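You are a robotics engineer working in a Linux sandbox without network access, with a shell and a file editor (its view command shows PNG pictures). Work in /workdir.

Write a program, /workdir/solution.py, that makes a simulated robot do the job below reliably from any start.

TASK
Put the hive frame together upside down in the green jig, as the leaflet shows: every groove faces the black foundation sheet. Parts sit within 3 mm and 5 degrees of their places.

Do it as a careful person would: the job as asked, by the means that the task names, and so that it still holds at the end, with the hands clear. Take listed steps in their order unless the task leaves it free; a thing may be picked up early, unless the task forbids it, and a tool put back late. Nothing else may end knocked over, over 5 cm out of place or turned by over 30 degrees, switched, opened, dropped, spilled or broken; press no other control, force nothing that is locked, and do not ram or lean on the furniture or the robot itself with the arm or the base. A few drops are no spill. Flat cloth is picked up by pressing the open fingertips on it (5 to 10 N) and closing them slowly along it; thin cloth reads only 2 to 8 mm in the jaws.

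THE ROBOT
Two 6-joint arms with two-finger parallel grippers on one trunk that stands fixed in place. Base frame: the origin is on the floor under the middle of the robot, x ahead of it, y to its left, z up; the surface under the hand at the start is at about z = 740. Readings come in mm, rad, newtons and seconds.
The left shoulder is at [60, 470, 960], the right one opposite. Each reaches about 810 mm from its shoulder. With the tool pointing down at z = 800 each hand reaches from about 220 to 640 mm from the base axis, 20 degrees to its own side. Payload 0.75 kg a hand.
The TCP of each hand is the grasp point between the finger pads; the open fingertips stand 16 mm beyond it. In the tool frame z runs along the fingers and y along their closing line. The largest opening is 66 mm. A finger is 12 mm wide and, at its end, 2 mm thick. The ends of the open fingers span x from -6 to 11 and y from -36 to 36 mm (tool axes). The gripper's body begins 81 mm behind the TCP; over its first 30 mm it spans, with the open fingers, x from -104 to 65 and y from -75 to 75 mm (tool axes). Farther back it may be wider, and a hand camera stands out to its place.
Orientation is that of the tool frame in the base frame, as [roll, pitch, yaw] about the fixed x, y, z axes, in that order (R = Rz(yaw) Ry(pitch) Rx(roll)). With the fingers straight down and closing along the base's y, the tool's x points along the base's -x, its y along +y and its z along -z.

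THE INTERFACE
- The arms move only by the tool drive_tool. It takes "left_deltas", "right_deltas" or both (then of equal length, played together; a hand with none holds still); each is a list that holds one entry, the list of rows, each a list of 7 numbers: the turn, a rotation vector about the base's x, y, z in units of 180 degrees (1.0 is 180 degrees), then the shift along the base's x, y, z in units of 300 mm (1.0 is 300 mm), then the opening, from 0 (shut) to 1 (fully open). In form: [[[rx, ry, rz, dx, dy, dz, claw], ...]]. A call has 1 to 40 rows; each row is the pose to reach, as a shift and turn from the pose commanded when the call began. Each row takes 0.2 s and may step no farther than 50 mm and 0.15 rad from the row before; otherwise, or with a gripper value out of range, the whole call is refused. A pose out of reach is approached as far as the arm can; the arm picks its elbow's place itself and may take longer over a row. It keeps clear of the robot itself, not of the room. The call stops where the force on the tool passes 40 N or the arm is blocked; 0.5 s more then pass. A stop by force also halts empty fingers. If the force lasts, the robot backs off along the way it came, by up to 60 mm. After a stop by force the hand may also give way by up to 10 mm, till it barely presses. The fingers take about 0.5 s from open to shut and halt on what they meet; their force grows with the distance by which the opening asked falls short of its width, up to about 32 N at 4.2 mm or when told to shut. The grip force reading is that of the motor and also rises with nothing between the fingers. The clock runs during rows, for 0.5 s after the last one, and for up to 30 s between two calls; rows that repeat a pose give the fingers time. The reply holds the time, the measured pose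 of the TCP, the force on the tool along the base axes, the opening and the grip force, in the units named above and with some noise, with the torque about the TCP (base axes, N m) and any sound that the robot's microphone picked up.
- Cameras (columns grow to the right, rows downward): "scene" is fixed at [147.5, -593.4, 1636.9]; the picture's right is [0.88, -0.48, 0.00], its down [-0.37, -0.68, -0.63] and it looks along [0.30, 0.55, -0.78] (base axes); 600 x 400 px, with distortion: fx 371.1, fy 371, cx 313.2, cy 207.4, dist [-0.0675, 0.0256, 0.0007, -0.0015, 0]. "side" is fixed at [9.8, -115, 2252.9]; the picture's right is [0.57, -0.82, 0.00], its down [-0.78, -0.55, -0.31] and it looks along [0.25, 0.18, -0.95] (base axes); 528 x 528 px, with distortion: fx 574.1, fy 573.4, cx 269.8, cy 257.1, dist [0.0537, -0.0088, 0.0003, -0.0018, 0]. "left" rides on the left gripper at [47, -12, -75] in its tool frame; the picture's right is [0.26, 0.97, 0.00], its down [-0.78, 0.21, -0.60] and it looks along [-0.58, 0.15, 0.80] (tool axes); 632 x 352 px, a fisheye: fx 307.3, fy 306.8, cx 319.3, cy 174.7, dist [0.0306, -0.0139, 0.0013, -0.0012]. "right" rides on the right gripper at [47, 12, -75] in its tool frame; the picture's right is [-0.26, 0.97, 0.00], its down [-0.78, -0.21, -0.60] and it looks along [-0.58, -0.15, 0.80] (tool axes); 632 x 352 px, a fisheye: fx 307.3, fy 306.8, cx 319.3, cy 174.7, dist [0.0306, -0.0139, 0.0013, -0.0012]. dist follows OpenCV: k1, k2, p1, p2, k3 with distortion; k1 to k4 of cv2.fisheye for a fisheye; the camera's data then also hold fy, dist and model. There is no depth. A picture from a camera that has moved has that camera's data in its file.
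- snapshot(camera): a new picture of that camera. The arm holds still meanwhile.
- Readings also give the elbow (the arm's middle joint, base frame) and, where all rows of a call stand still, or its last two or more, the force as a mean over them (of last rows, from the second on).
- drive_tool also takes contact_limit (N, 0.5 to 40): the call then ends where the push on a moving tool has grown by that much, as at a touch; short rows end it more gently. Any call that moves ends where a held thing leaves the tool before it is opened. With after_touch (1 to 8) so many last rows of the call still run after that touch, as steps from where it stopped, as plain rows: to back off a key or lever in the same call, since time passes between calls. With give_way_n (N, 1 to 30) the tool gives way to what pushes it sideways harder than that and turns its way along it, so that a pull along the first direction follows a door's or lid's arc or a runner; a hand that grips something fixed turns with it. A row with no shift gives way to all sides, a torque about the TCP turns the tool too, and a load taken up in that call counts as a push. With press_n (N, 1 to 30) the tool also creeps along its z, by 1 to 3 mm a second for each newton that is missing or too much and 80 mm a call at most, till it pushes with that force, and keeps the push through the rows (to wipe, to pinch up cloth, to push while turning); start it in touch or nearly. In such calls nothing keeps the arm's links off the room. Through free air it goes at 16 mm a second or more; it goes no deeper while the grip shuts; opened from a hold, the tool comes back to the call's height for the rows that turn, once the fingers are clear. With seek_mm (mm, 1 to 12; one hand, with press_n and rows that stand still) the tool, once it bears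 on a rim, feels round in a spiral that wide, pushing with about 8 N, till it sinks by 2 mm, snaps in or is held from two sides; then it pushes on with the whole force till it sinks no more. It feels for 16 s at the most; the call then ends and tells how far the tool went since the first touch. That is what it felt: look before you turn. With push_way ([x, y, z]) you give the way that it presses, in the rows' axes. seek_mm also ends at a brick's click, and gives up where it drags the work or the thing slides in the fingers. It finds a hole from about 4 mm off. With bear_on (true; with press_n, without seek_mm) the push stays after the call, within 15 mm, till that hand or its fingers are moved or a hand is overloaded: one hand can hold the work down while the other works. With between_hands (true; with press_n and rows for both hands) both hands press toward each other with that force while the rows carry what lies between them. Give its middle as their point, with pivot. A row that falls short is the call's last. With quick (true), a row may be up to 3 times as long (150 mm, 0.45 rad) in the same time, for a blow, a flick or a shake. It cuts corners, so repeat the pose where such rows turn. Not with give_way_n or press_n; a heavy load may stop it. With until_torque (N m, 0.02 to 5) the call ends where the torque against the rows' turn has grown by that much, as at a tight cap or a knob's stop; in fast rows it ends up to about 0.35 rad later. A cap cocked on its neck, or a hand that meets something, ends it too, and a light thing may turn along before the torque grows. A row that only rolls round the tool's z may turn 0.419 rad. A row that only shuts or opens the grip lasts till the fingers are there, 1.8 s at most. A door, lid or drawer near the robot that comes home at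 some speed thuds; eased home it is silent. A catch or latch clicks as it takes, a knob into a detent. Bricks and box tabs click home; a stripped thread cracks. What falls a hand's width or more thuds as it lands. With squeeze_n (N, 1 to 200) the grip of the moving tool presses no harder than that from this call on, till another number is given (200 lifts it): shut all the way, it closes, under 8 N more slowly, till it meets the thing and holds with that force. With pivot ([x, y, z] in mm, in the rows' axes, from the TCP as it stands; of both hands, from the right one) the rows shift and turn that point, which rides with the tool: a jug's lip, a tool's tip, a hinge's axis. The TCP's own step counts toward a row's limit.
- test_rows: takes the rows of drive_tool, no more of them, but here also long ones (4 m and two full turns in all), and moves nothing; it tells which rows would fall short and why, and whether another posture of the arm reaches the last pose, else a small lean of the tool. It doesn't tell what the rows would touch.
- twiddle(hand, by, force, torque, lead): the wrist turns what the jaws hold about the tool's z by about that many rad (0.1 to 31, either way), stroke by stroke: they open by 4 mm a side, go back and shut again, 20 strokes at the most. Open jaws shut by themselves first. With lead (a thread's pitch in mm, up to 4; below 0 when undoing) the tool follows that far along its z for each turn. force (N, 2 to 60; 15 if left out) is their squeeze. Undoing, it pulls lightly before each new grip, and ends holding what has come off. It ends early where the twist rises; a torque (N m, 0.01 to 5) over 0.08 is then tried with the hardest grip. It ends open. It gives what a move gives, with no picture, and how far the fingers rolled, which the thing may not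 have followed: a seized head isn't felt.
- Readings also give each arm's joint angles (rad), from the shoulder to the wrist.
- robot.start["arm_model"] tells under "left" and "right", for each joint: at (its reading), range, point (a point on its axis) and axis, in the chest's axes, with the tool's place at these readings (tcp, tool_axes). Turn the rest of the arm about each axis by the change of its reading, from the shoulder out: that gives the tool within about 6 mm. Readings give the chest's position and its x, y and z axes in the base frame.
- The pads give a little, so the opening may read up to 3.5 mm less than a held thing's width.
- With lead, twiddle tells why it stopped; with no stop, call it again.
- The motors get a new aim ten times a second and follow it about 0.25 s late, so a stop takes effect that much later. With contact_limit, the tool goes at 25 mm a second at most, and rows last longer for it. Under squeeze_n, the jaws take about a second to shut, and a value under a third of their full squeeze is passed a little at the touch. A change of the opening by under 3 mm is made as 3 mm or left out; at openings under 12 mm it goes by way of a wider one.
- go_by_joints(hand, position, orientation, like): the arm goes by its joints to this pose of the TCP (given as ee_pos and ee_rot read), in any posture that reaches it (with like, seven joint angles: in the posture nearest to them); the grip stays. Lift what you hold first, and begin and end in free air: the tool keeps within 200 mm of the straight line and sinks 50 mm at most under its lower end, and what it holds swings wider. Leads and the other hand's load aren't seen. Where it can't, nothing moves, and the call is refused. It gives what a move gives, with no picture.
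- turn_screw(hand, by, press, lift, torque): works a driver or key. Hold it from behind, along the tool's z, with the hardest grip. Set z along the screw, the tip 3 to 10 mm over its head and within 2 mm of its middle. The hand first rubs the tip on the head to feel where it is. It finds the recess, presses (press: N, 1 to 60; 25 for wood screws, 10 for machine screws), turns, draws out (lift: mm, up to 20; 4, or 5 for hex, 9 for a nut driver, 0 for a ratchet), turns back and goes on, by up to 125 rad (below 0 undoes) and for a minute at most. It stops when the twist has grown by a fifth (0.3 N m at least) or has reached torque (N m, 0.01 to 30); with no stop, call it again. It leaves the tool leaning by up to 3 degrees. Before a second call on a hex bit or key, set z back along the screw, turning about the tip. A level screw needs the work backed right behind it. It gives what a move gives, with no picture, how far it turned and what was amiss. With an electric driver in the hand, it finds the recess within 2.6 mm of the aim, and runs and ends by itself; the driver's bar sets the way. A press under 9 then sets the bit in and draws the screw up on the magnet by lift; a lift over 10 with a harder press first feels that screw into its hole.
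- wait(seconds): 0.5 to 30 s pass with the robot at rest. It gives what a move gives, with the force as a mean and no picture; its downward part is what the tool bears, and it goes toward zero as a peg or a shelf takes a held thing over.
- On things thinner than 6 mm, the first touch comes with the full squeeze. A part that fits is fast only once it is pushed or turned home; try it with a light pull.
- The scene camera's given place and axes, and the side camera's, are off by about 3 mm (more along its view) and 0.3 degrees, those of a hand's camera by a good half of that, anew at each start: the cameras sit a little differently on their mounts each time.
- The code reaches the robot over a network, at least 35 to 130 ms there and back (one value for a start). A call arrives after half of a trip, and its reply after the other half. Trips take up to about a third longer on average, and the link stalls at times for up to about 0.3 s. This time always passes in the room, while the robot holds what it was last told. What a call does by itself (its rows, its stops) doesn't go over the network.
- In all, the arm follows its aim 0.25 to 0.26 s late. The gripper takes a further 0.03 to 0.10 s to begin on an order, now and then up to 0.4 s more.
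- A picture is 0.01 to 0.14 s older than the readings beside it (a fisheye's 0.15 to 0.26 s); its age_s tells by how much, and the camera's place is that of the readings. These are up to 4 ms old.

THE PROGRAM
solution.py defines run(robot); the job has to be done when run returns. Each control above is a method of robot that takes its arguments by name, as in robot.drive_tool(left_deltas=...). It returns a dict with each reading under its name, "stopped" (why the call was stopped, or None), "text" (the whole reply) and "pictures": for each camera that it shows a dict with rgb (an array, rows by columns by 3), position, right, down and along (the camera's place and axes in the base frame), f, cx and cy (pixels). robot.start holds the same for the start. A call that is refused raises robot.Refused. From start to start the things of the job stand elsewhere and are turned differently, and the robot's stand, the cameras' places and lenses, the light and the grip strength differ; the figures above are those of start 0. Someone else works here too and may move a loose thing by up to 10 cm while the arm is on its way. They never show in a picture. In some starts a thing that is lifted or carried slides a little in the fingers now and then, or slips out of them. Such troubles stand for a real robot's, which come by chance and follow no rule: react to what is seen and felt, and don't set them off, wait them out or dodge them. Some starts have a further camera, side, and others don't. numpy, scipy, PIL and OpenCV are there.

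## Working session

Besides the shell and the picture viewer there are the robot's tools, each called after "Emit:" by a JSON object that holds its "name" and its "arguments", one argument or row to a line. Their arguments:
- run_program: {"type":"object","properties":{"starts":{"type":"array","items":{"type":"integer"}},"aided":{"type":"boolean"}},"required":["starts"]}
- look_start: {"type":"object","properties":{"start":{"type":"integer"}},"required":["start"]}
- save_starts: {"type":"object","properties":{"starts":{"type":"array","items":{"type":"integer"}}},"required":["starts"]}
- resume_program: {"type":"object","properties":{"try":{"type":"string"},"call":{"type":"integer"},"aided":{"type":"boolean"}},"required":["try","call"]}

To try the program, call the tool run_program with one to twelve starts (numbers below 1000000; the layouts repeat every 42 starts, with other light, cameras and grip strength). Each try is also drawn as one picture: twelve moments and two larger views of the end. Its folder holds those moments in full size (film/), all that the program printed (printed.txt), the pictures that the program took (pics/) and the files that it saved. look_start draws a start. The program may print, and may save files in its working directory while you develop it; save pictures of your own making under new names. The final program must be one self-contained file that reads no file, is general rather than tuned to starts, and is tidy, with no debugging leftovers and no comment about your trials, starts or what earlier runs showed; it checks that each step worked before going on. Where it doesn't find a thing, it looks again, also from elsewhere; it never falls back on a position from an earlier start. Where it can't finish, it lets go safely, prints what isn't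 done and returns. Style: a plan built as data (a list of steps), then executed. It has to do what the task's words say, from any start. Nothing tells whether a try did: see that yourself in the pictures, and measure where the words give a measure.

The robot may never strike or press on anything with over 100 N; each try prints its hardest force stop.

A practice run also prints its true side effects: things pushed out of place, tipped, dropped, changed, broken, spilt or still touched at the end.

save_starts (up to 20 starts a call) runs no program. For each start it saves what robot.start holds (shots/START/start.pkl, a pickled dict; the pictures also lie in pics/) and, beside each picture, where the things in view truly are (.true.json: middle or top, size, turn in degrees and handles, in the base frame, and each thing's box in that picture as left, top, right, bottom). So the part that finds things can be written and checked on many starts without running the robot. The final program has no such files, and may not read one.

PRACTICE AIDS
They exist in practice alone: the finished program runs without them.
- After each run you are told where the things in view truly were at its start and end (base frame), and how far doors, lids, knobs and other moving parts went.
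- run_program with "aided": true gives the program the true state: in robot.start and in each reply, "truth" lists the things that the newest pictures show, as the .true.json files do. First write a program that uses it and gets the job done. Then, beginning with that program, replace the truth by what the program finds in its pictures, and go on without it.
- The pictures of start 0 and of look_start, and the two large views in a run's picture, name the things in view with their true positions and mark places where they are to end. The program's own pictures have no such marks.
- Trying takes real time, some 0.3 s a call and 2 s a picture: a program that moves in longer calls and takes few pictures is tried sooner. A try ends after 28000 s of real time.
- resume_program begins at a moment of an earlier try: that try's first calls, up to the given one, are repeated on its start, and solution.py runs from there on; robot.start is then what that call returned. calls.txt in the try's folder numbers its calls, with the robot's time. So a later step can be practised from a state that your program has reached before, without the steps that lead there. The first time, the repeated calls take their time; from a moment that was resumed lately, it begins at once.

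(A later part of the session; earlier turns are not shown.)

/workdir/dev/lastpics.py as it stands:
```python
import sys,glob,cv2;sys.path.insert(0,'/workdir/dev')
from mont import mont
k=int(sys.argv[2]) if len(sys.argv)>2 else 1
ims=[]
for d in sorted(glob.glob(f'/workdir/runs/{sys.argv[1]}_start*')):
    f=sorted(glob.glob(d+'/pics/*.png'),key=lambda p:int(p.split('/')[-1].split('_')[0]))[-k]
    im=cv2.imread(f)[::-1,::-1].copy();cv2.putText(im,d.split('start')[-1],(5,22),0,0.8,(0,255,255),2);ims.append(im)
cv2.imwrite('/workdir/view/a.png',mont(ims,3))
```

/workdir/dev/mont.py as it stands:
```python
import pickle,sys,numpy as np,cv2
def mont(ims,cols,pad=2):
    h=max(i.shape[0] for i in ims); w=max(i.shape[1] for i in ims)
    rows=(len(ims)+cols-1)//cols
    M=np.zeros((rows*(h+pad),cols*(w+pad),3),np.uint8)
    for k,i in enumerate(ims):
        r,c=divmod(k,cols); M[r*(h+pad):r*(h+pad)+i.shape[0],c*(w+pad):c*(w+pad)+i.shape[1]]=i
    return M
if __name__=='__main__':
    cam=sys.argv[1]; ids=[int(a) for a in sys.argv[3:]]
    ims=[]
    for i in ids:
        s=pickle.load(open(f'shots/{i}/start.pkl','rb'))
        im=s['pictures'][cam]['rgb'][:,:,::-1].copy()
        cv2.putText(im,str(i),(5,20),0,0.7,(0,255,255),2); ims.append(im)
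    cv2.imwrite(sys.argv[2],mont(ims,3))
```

```bash
cd /workdir && python3 dev/lastpics.py 044; for d in runs/044_*; do echo "== $d"; cat $d/printed.txt | head -8; grep -ci "left the\|slip\|thud" $d/calls.txt; done; head -5 runs/044_start1033/calls.txt
```

```text
== runs/044_start1032
The frame is together.
0
== runs/044_start1033
Trying to slide in the sheet: the sheet left the left hand.
The frame is together.
0
== runs/044_start1034
The frame is together.
0
== runs/044_start1035
The frame is together.
0
== runs/044_start1036
The frame is together.
0
== runs/044_start1037
The frame is together.
0
== runs/044_start1038
The frame is together.
0
== runs/044_start1039
The frame is together.
0
== runs/044_start1040
Trying to set the bottom bar on top: the bottom bar is not in its seat.
The frame is together.
0
== runs/044_start1041
The frame is together.
0
== runs/044_start1042
The frame is together.
0
== runs/044_start1043
The frame is together.
0
1 0.8 s go_by_joints
2 6.4 s drive_tool
3 6.5 s snapshot
4 7.3 s go_by_joints
5 12.0 s drive_tool
```

View /workdir/view/a.png

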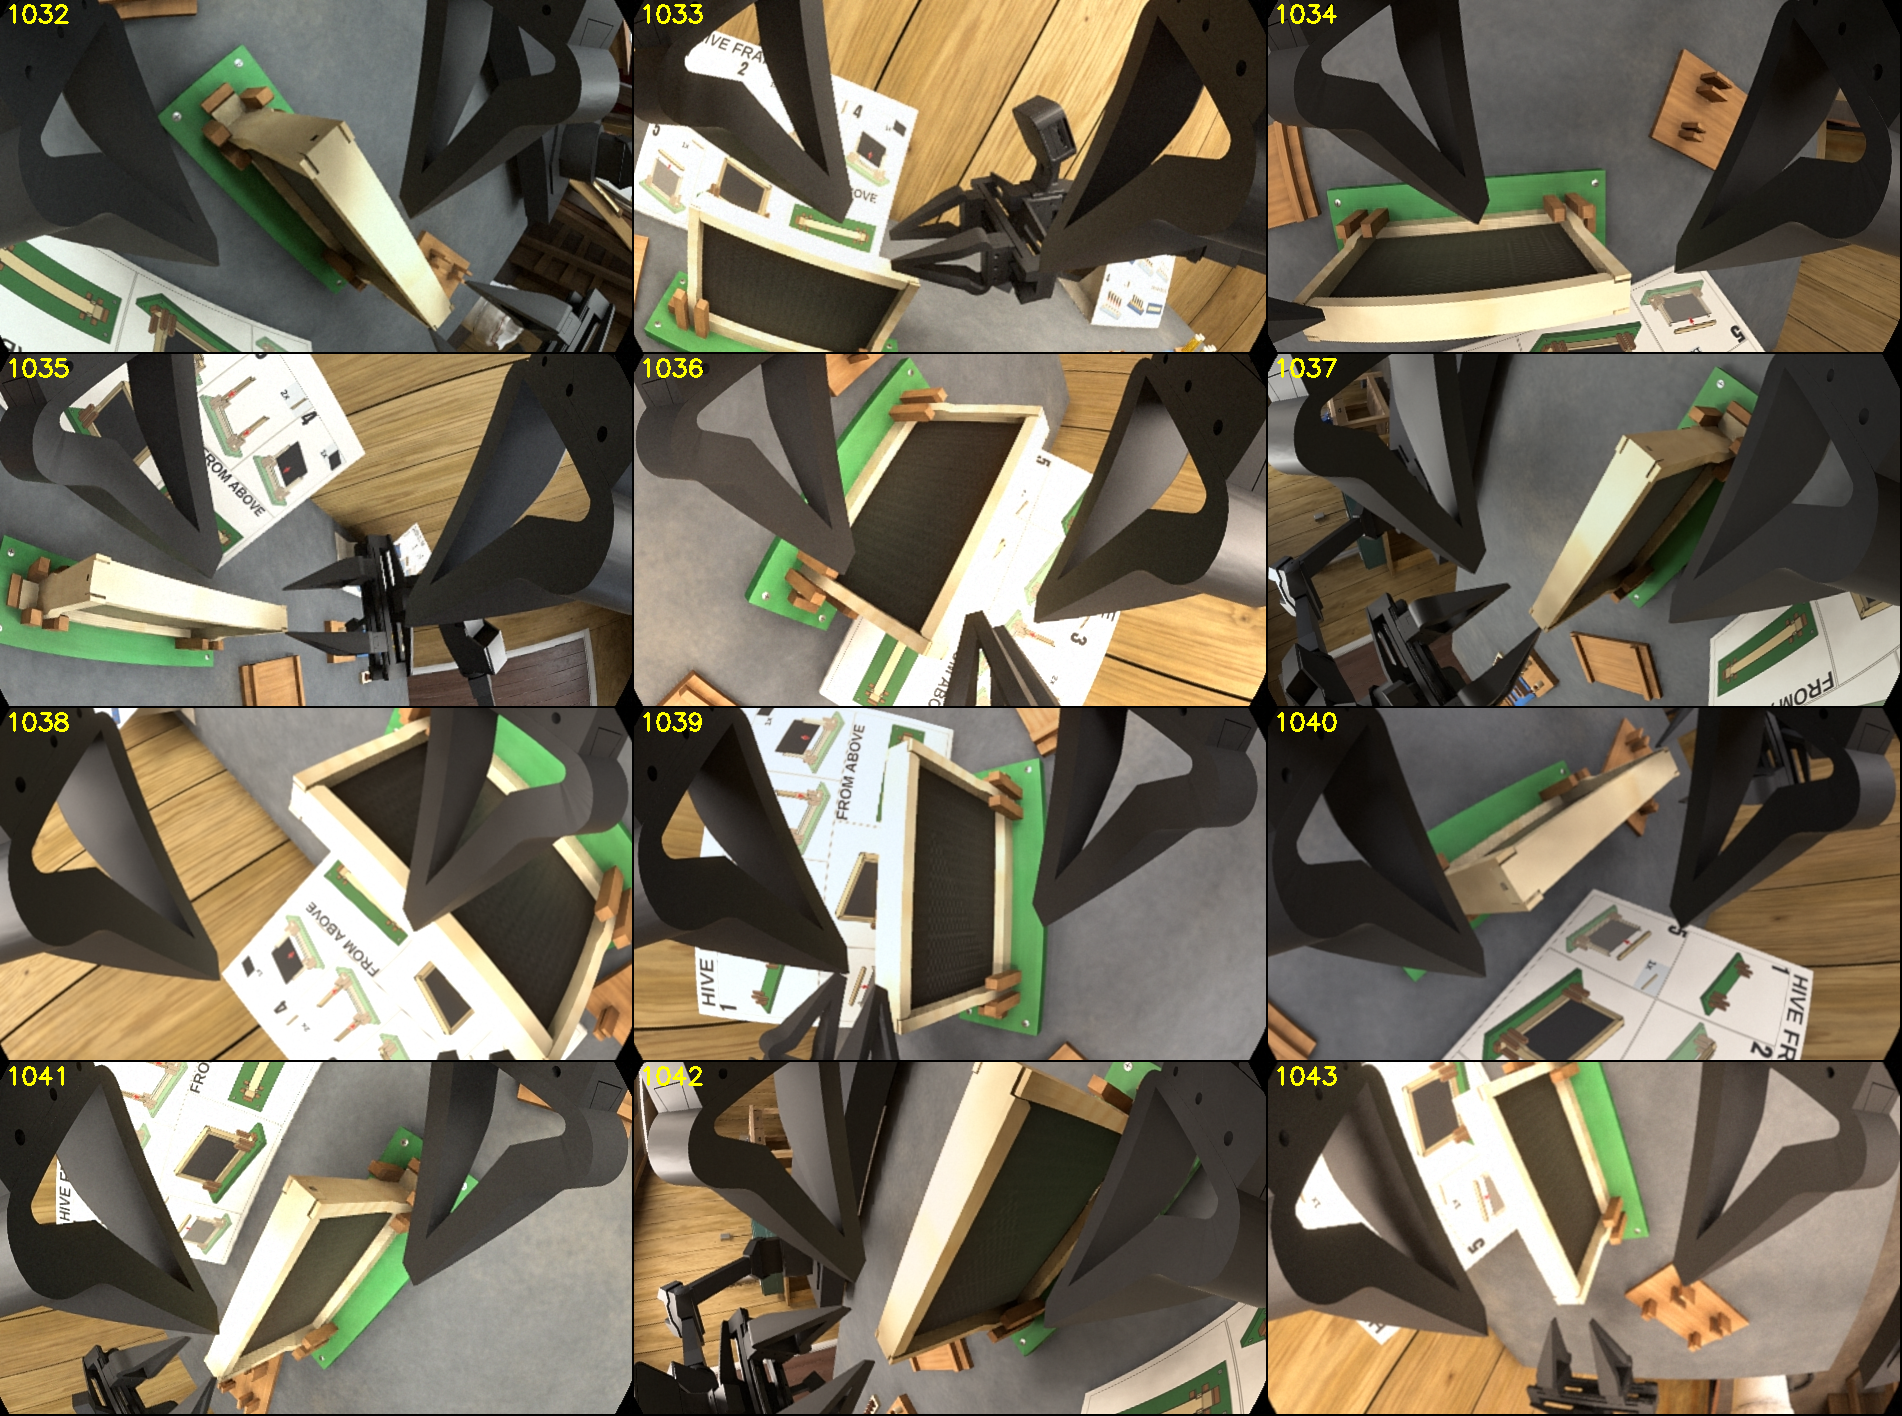

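View /workdir/runs/044_start1040/film.png

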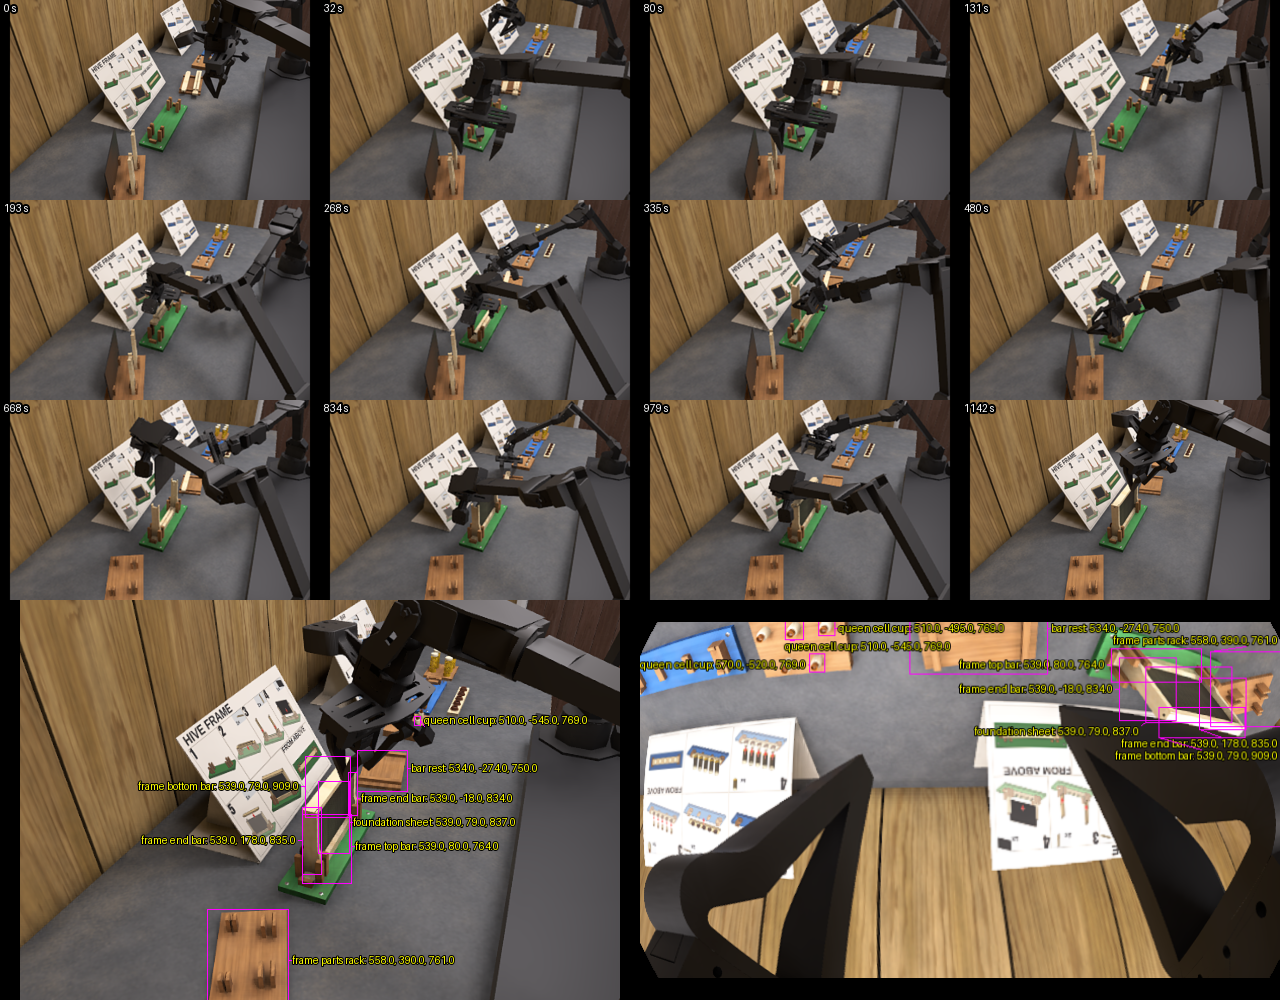

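Emit:
{"name": "run_program", "arguments": {
  "starts": [1044,1045,1046,1047,1048,1049],
  "aided": false
}}

```text
start 1044: the program ran to its end; ended at 948 s after 395 calls; force stops 0; side effects: none; picture: runs/045_start1044/film.png
truly, at the start (base frame, mm): frame top bar middle [635.0, -410.0, 769.0], turned -73.0 degrees; frame end bar middle [485.0, 316.0, 829.0], turned -112.0 degrees; frame end bar middle [448.0, 223.0, 829.0], turned -112.0 degrees; foundation sheet middle [527.0, 245.0, 820.0], turned -112.0 degrees; frame bottom bar middle [692.0, -391.0, 765.0], turned -73.0 degrees; hive frame leaflet middle [759.0, -31.0, 873.0], turned -103.0 degrees; bar rest middle [664.0, -400.0, 750.0], turned -73.0 degrees
truly, at the end (base frame, mm): frame top bar middle [541.0, -70.0, 764.0], turned 90.0 degrees; frame end bar middle [541.0, 29.0, 834.0], turned 0.0 degrees; frame end bar middle [541.0, -168.0, 834.0], turned 180.0 degrees; foundation sheet middle [541.0, -68.0, 837.0], turned 90.0 degrees; frame bottom bar middle [541.0, -69.0, 909.0], turned 90.0 degrees; frame parts rack middle [496.0, 258.0, 761.0], turned -112.0 degrees
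The frame is together.

start 1045: the program ran to its end; ended at 880 s after 371 calls; force stops 0; side effects: none; picture: runs/045_start1045/film.png
truly, at the start (base frame, mm): frame top bar middle [614.0, -304.0, 769.0], turned -91.0 degrees; frame end bar middle [555.0, 376.0, 829.0], turned -125.0 degrees; frame end bar middle [497.0, 295.0, 829.0], turned -125.0 degrees; foundation sheet middle [579.0, 298.0, 820.0], turned -125.0 degrees; frame bottom bar middle [674.0, -305.0, 765.0], turned -91.0 degrees; frame parts rack middle [551.0, 318.0, 761.0], turned -125.0 degrees; bar rest middle [644.0, -304.0, 750.0], turned -91.0 degrees
truly, at the end (base frame, mm): frame top bar middle [540.0, 30.0, 764.0], turned -90.0 degrees; frame end bar middle [540.0, 128.0, 835.0], turned 0.0 degrees; frame end bar middle [539.0, -68.0, 835.0], turned 180.0 degrees; foundation sheet middle [539.0, 30.0, 837.0], turned 90.0 degrees; frame bottom bar middle [540.0, 30.0, 909.0], turned -90.0 degrees; frame parts rack middle [551.0, 318.0, 761.0], turned -125.0 degrees; queen cell cup middle [510.0, -545.0, 769.0], turned -90.0 degrees
The frame is together.

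start 1046: the program ran to its end; ended at 989 s after 394 calls; force stops 0; side effects: none; picture: runs/045_start1046/film.png
truly, at the start (base frame, mm): frame top bar middle [407.0, -203.0, 769.0], turned -69.0 degrees; frame end bar middle [581.0, 373.0, 829.0], turned -102.0 degrees; frame end bar middle [560.0, 276.0, 829.0], turned -102.0 degrees; foundation sheet middle [634.0, 310.0, 820.0], turned -102.0 degrees; frame bottom bar middle [463.0, -182.0, 765.0], turned -69.0 degrees; bar rest middle [435.0, -192.0, 750.0], turned -69.0 degrees
truly, at the end (base frame, mm): frame top bar middle [540.0, 30.0, 764.0], turned -90.0 degrees; frame end bar middle [539.0, 128.0, 834.0], turned 0.0 degrees; frame end bar middle [540.0, -68.0, 834.0], turned 180.0 degrees; foundation sheet middle [539.0, 30.0, 837.0], turned -90.0 degrees; frame bottom bar middle [540.0, 30.0, 909.0], turned -90.0 degrees; bar rest middle [435.0, -192.0, 750.0], turned -69.0 degrees; queen cell cup middle [510.0, -545.0, 769.0], turned -90.0 degrees; frame parts rack middle [596.0, 319.0, 761.0], turned -102.0 degrees
Trying to slide in the sheet: no way for the left arm.
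The frame is together.

start 1047: the program ran to its end; ended at 944 s after 366 calls; force stops 0; side effects: none; picture: runs/045_start1047/film.png
truly, at the start (base frame, mm): frame top bar middle [506.0, -303.0, 769.0], turned -116.0 degrees; frame end bar middle [492.0, 367.0, 829.0], turned -88.0 degrees; frame end bar middle [495.0, 267.0, 829.0], turned -88.0 degrees; foundation sheet middle [558.0, 320.0, 820.0], turned -88.0 degrees; frame bottom bar middle [560.0, -329.0, 765.0], turned -116.0 degrees; frame parts rack middle [523.0, 318.0, 761.0], turned -88.0 degrees; hive frame leaflet middle [724.0, 121.0, 873.0], turned -93.0 degrees; bar rest middle [533.0, -316.0, 750.0], turned -116.0 degrees
truly, at the end (base frame, mm): frame top bar middle [540.0, 30.0, 764.0], turned -90.0 degrees; frame end bar middle [540.0, 128.0, 835.0], turned 0.0 degrees; frame end bar middle [540.0, -68.0, 834.0], turned -180.0 degrees; foundation sheet middle [540.0, 30.0, 837.0], turned -90.0 degrees; frame bottom bar middle [540.0, 31.0, 909.0], turned -90.0 degrees; frame parts rack middle [519.0, 316.0, 761.0], turned -93.0 degrees; bar rest middle [533.0, -316.0, 750.0], turned -116.0 degrees; queen cell cup middle [510.0, -545.0, 769.0], turned -90.0 degrees
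The frame is together.

start 1048: the program ran to its end; ended at 1118 s after 440 calls; force stops 0; side effects: none; picture: runs/045_start1048/film.png
truly, at the start (base frame, mm): frame top bar middle [437.0, -308.0, 769.0], turned -76.0 degrees; frame end bar middle [543.0, 376.0, 829.0], turned -104.0 degrees; frame end bar middle [519.0, 279.0, 829.0], turned -104.0 degrees; foundation sheet middle [594.0, 312.0, 820.0], turned -104.0 degrees; frame bottom bar middle [495.0, -293.0, 765.0], turned -76.0 degrees; bar rest middle [466.0, -301.0, 750.0], turned -76.0 degrees; frame parts rack middle [560.0, 320.0, 761.0], turned -104.0 degrees
truly, at the end (base frame, mm): frame top bar middle [540.0, -20.0, 764.0], turned -90.0 degrees; frame end bar middle [541.0, 78.0, 834.0], turned 0.0 degrees; frame end bar middle [540.0, -118.0, 835.0], turned 180.0 degrees; foundation sheet middle [540.0, -19.0, 837.0], turned -90.0 degrees; frame bottom bar middle [541.0, -19.0, 909.0], turned 90.0 degrees; bar rest middle [466.0, -301.0, 750.0], turned -76.0 degrees; frame parts rack middle [560.0, 320.0, 761.0], turned -104.0 degrees
Trying to set the bottom bar on top: the bottom bar left the right hand.
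The frame is together.

start 1049: the program ran to its end; ended at 863 s after 354 calls; force stops 0; side effects: none; picture: runs/045_start1049/film.png
truly, at the start (base frame, mm): frame top bar middle [473.0, -287.0, 769.0], turned -98.0 degrees; frame end bar middle [507.0, 293.0, 829.0], turned -84.0 degrees; frame end bar middle [517.0, 194.0, 829.0], turned -84.0 degrees; foundation sheet middle [577.0, 250.0, 820.0], turned -84.0 degrees; frame bottom bar middle [532.0, -295.0, 765.0], turned -98.0 degrees; bar rest middle [503.0, -291.0, 750.0], turned -98.0 degrees
truly, at the end (base frame, mm): frame top bar middle [591.0, -20.0, 764.0], turned -90.0 degrees; frame end bar middle [591.0, 78.0, 835.0], turned 0.0 degrees; frame end bar middle [590.0, -118.0, 834.0], turned 180.0 degrees; foundation sheet middle [591.0, -21.0, 837.0], turned -90.0 degrees; frame bottom bar middle [591.0, -19.0, 909.0], turned -90.0 degrees; bar rest middle [503.0, -291.0, 750.0], turned -98.0 degrees; frame parts rack middle [543.0, 246.0, 761.0], turned -84.0 degrees
The frame is together.
```

```bash
cd /workdir && python3 dev/lastpics.py 045; md5sum solution.py; for d in runs/042_* runs/043_* runs/044_* runs/045_*; do grep -H -v "The frame is together" $d/printed.txt; done; grep -n "open(\|truth\|pickle\|import " solution.py; ls runs/045_start1048 runs/045_start1048/film
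```

```text
1850cf0fd9fcec9b552ce59dccfbcecf  solution.py
runs/042_start1013/printed.txt:Trying to slide in the sheet: the sheet is not in its seat.
runs/042_start1014/printed.txt:Trying to slide in the sheet: the sheet left the left hand.
runs/043_start1022/printed.txt:Trying to find the parts: not found: rest.
runs/043_start1023/printed.txt:Trying to lay in the top bar: the top bar left the right hand.
runs/043_start1023/printed.txt:Trying to stand the right end bar on it: the end bar B left the right hand.
runs/043_start1030/printed.txt:Trying to set the bottom bar on top: the bottom bar left the right hand.
runs/043_start1030/printed.txt:Trying to set the bottom bar on top: the bottom bar left the right hand.
runs/043_start1031/printed.txt:Trying to slide in the sheet: the sheet is not in its seat.
runs/044_start1033/printed.txt:Trying to slide in the sheet: the sheet left the left hand.
runs/044_start1040/printed.txt:Trying to set the bottom bar on top: the bottom bar is not in its seat.
runs/045_start1046/printed.txt:Trying to slide in the sheet: no way for the left arm.
runs/045_start1048/printed.txt:Trying to set the bottom bar on top: the bottom bar left the right hand.
7:import contextlib
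8:import copy
9:import itertools
10:from collections import namedtuple
11:from operator import itemgetter
13:import cv2
14:import numpy as np
15:from scipy.ndimage import map_coordinates
16:from scipy.sparse.csgraph import dijkstra
17:from scipy.spatial import ConvexHull
18:from scipy.spatial.transform import Rotation
runs/045_start1048:
calls.txt
film
film.png
pics
printed.txt
solution.py

runs/045_start1048/film:
00_0s.png
01_36s.png
02_83s.png
03_134s.png
04_191s.png
05_275s.png
06_341s.png
07_486s.png
08_676s.png
09_836s.png
10_977s.png
11_1118s.png
```

View /workdir/view/a.png

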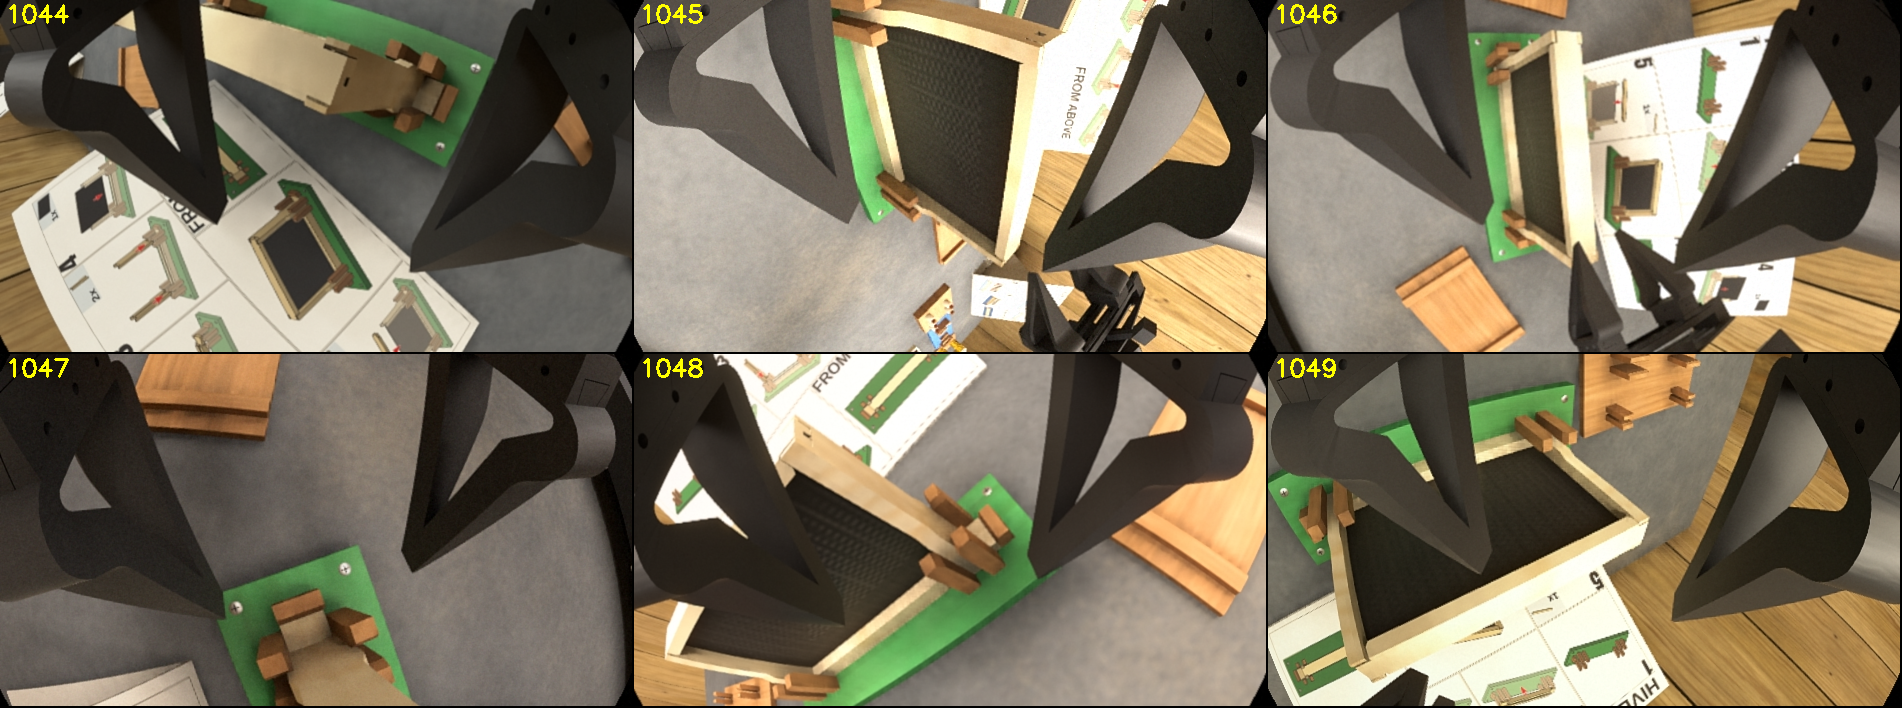

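View /workdir/runs/045_start1048/film.png

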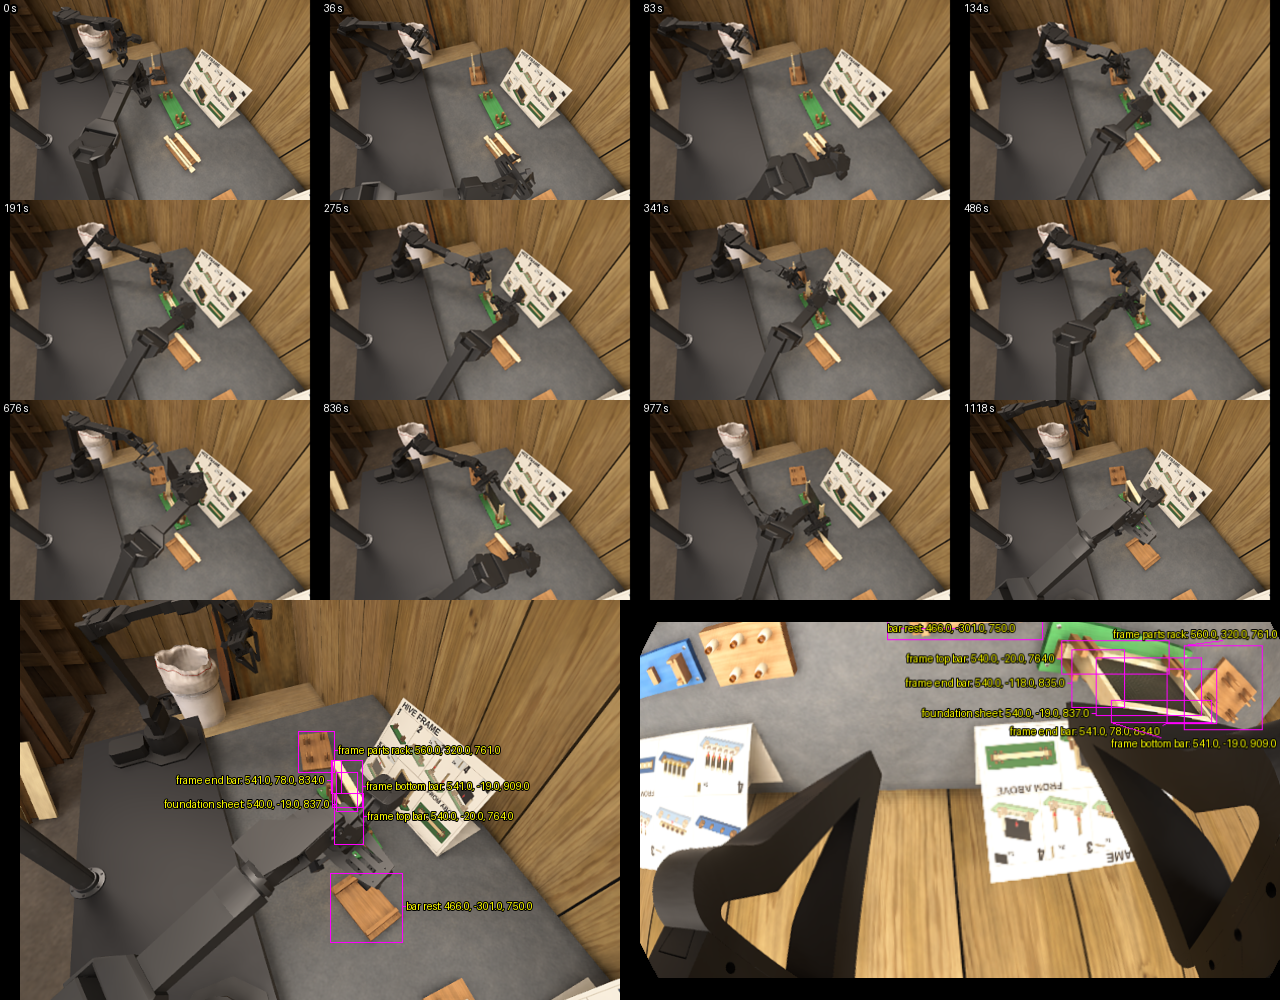

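View /workdir/runs/045_start1047/film.png

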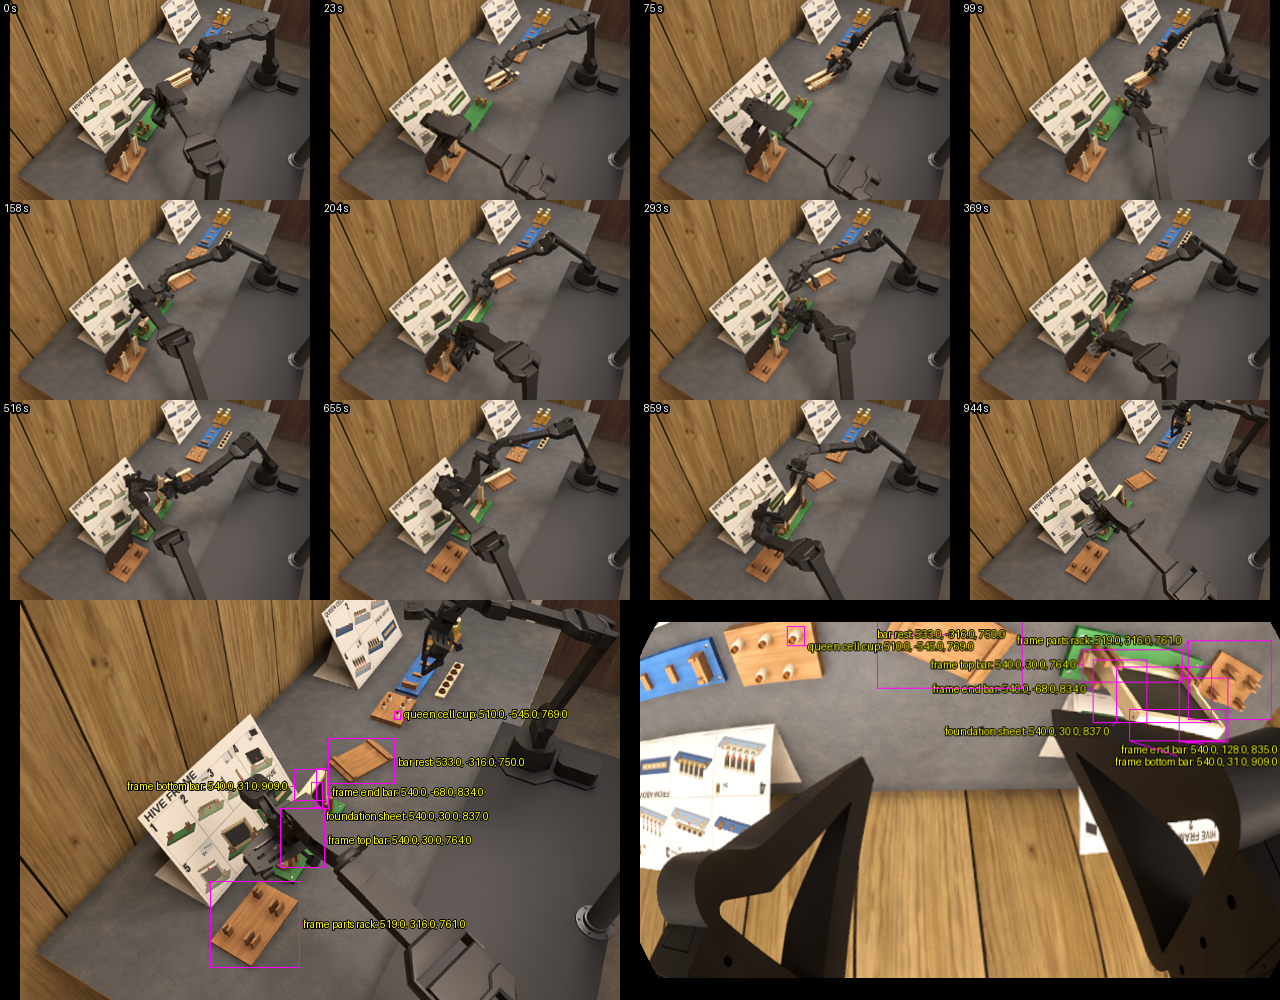

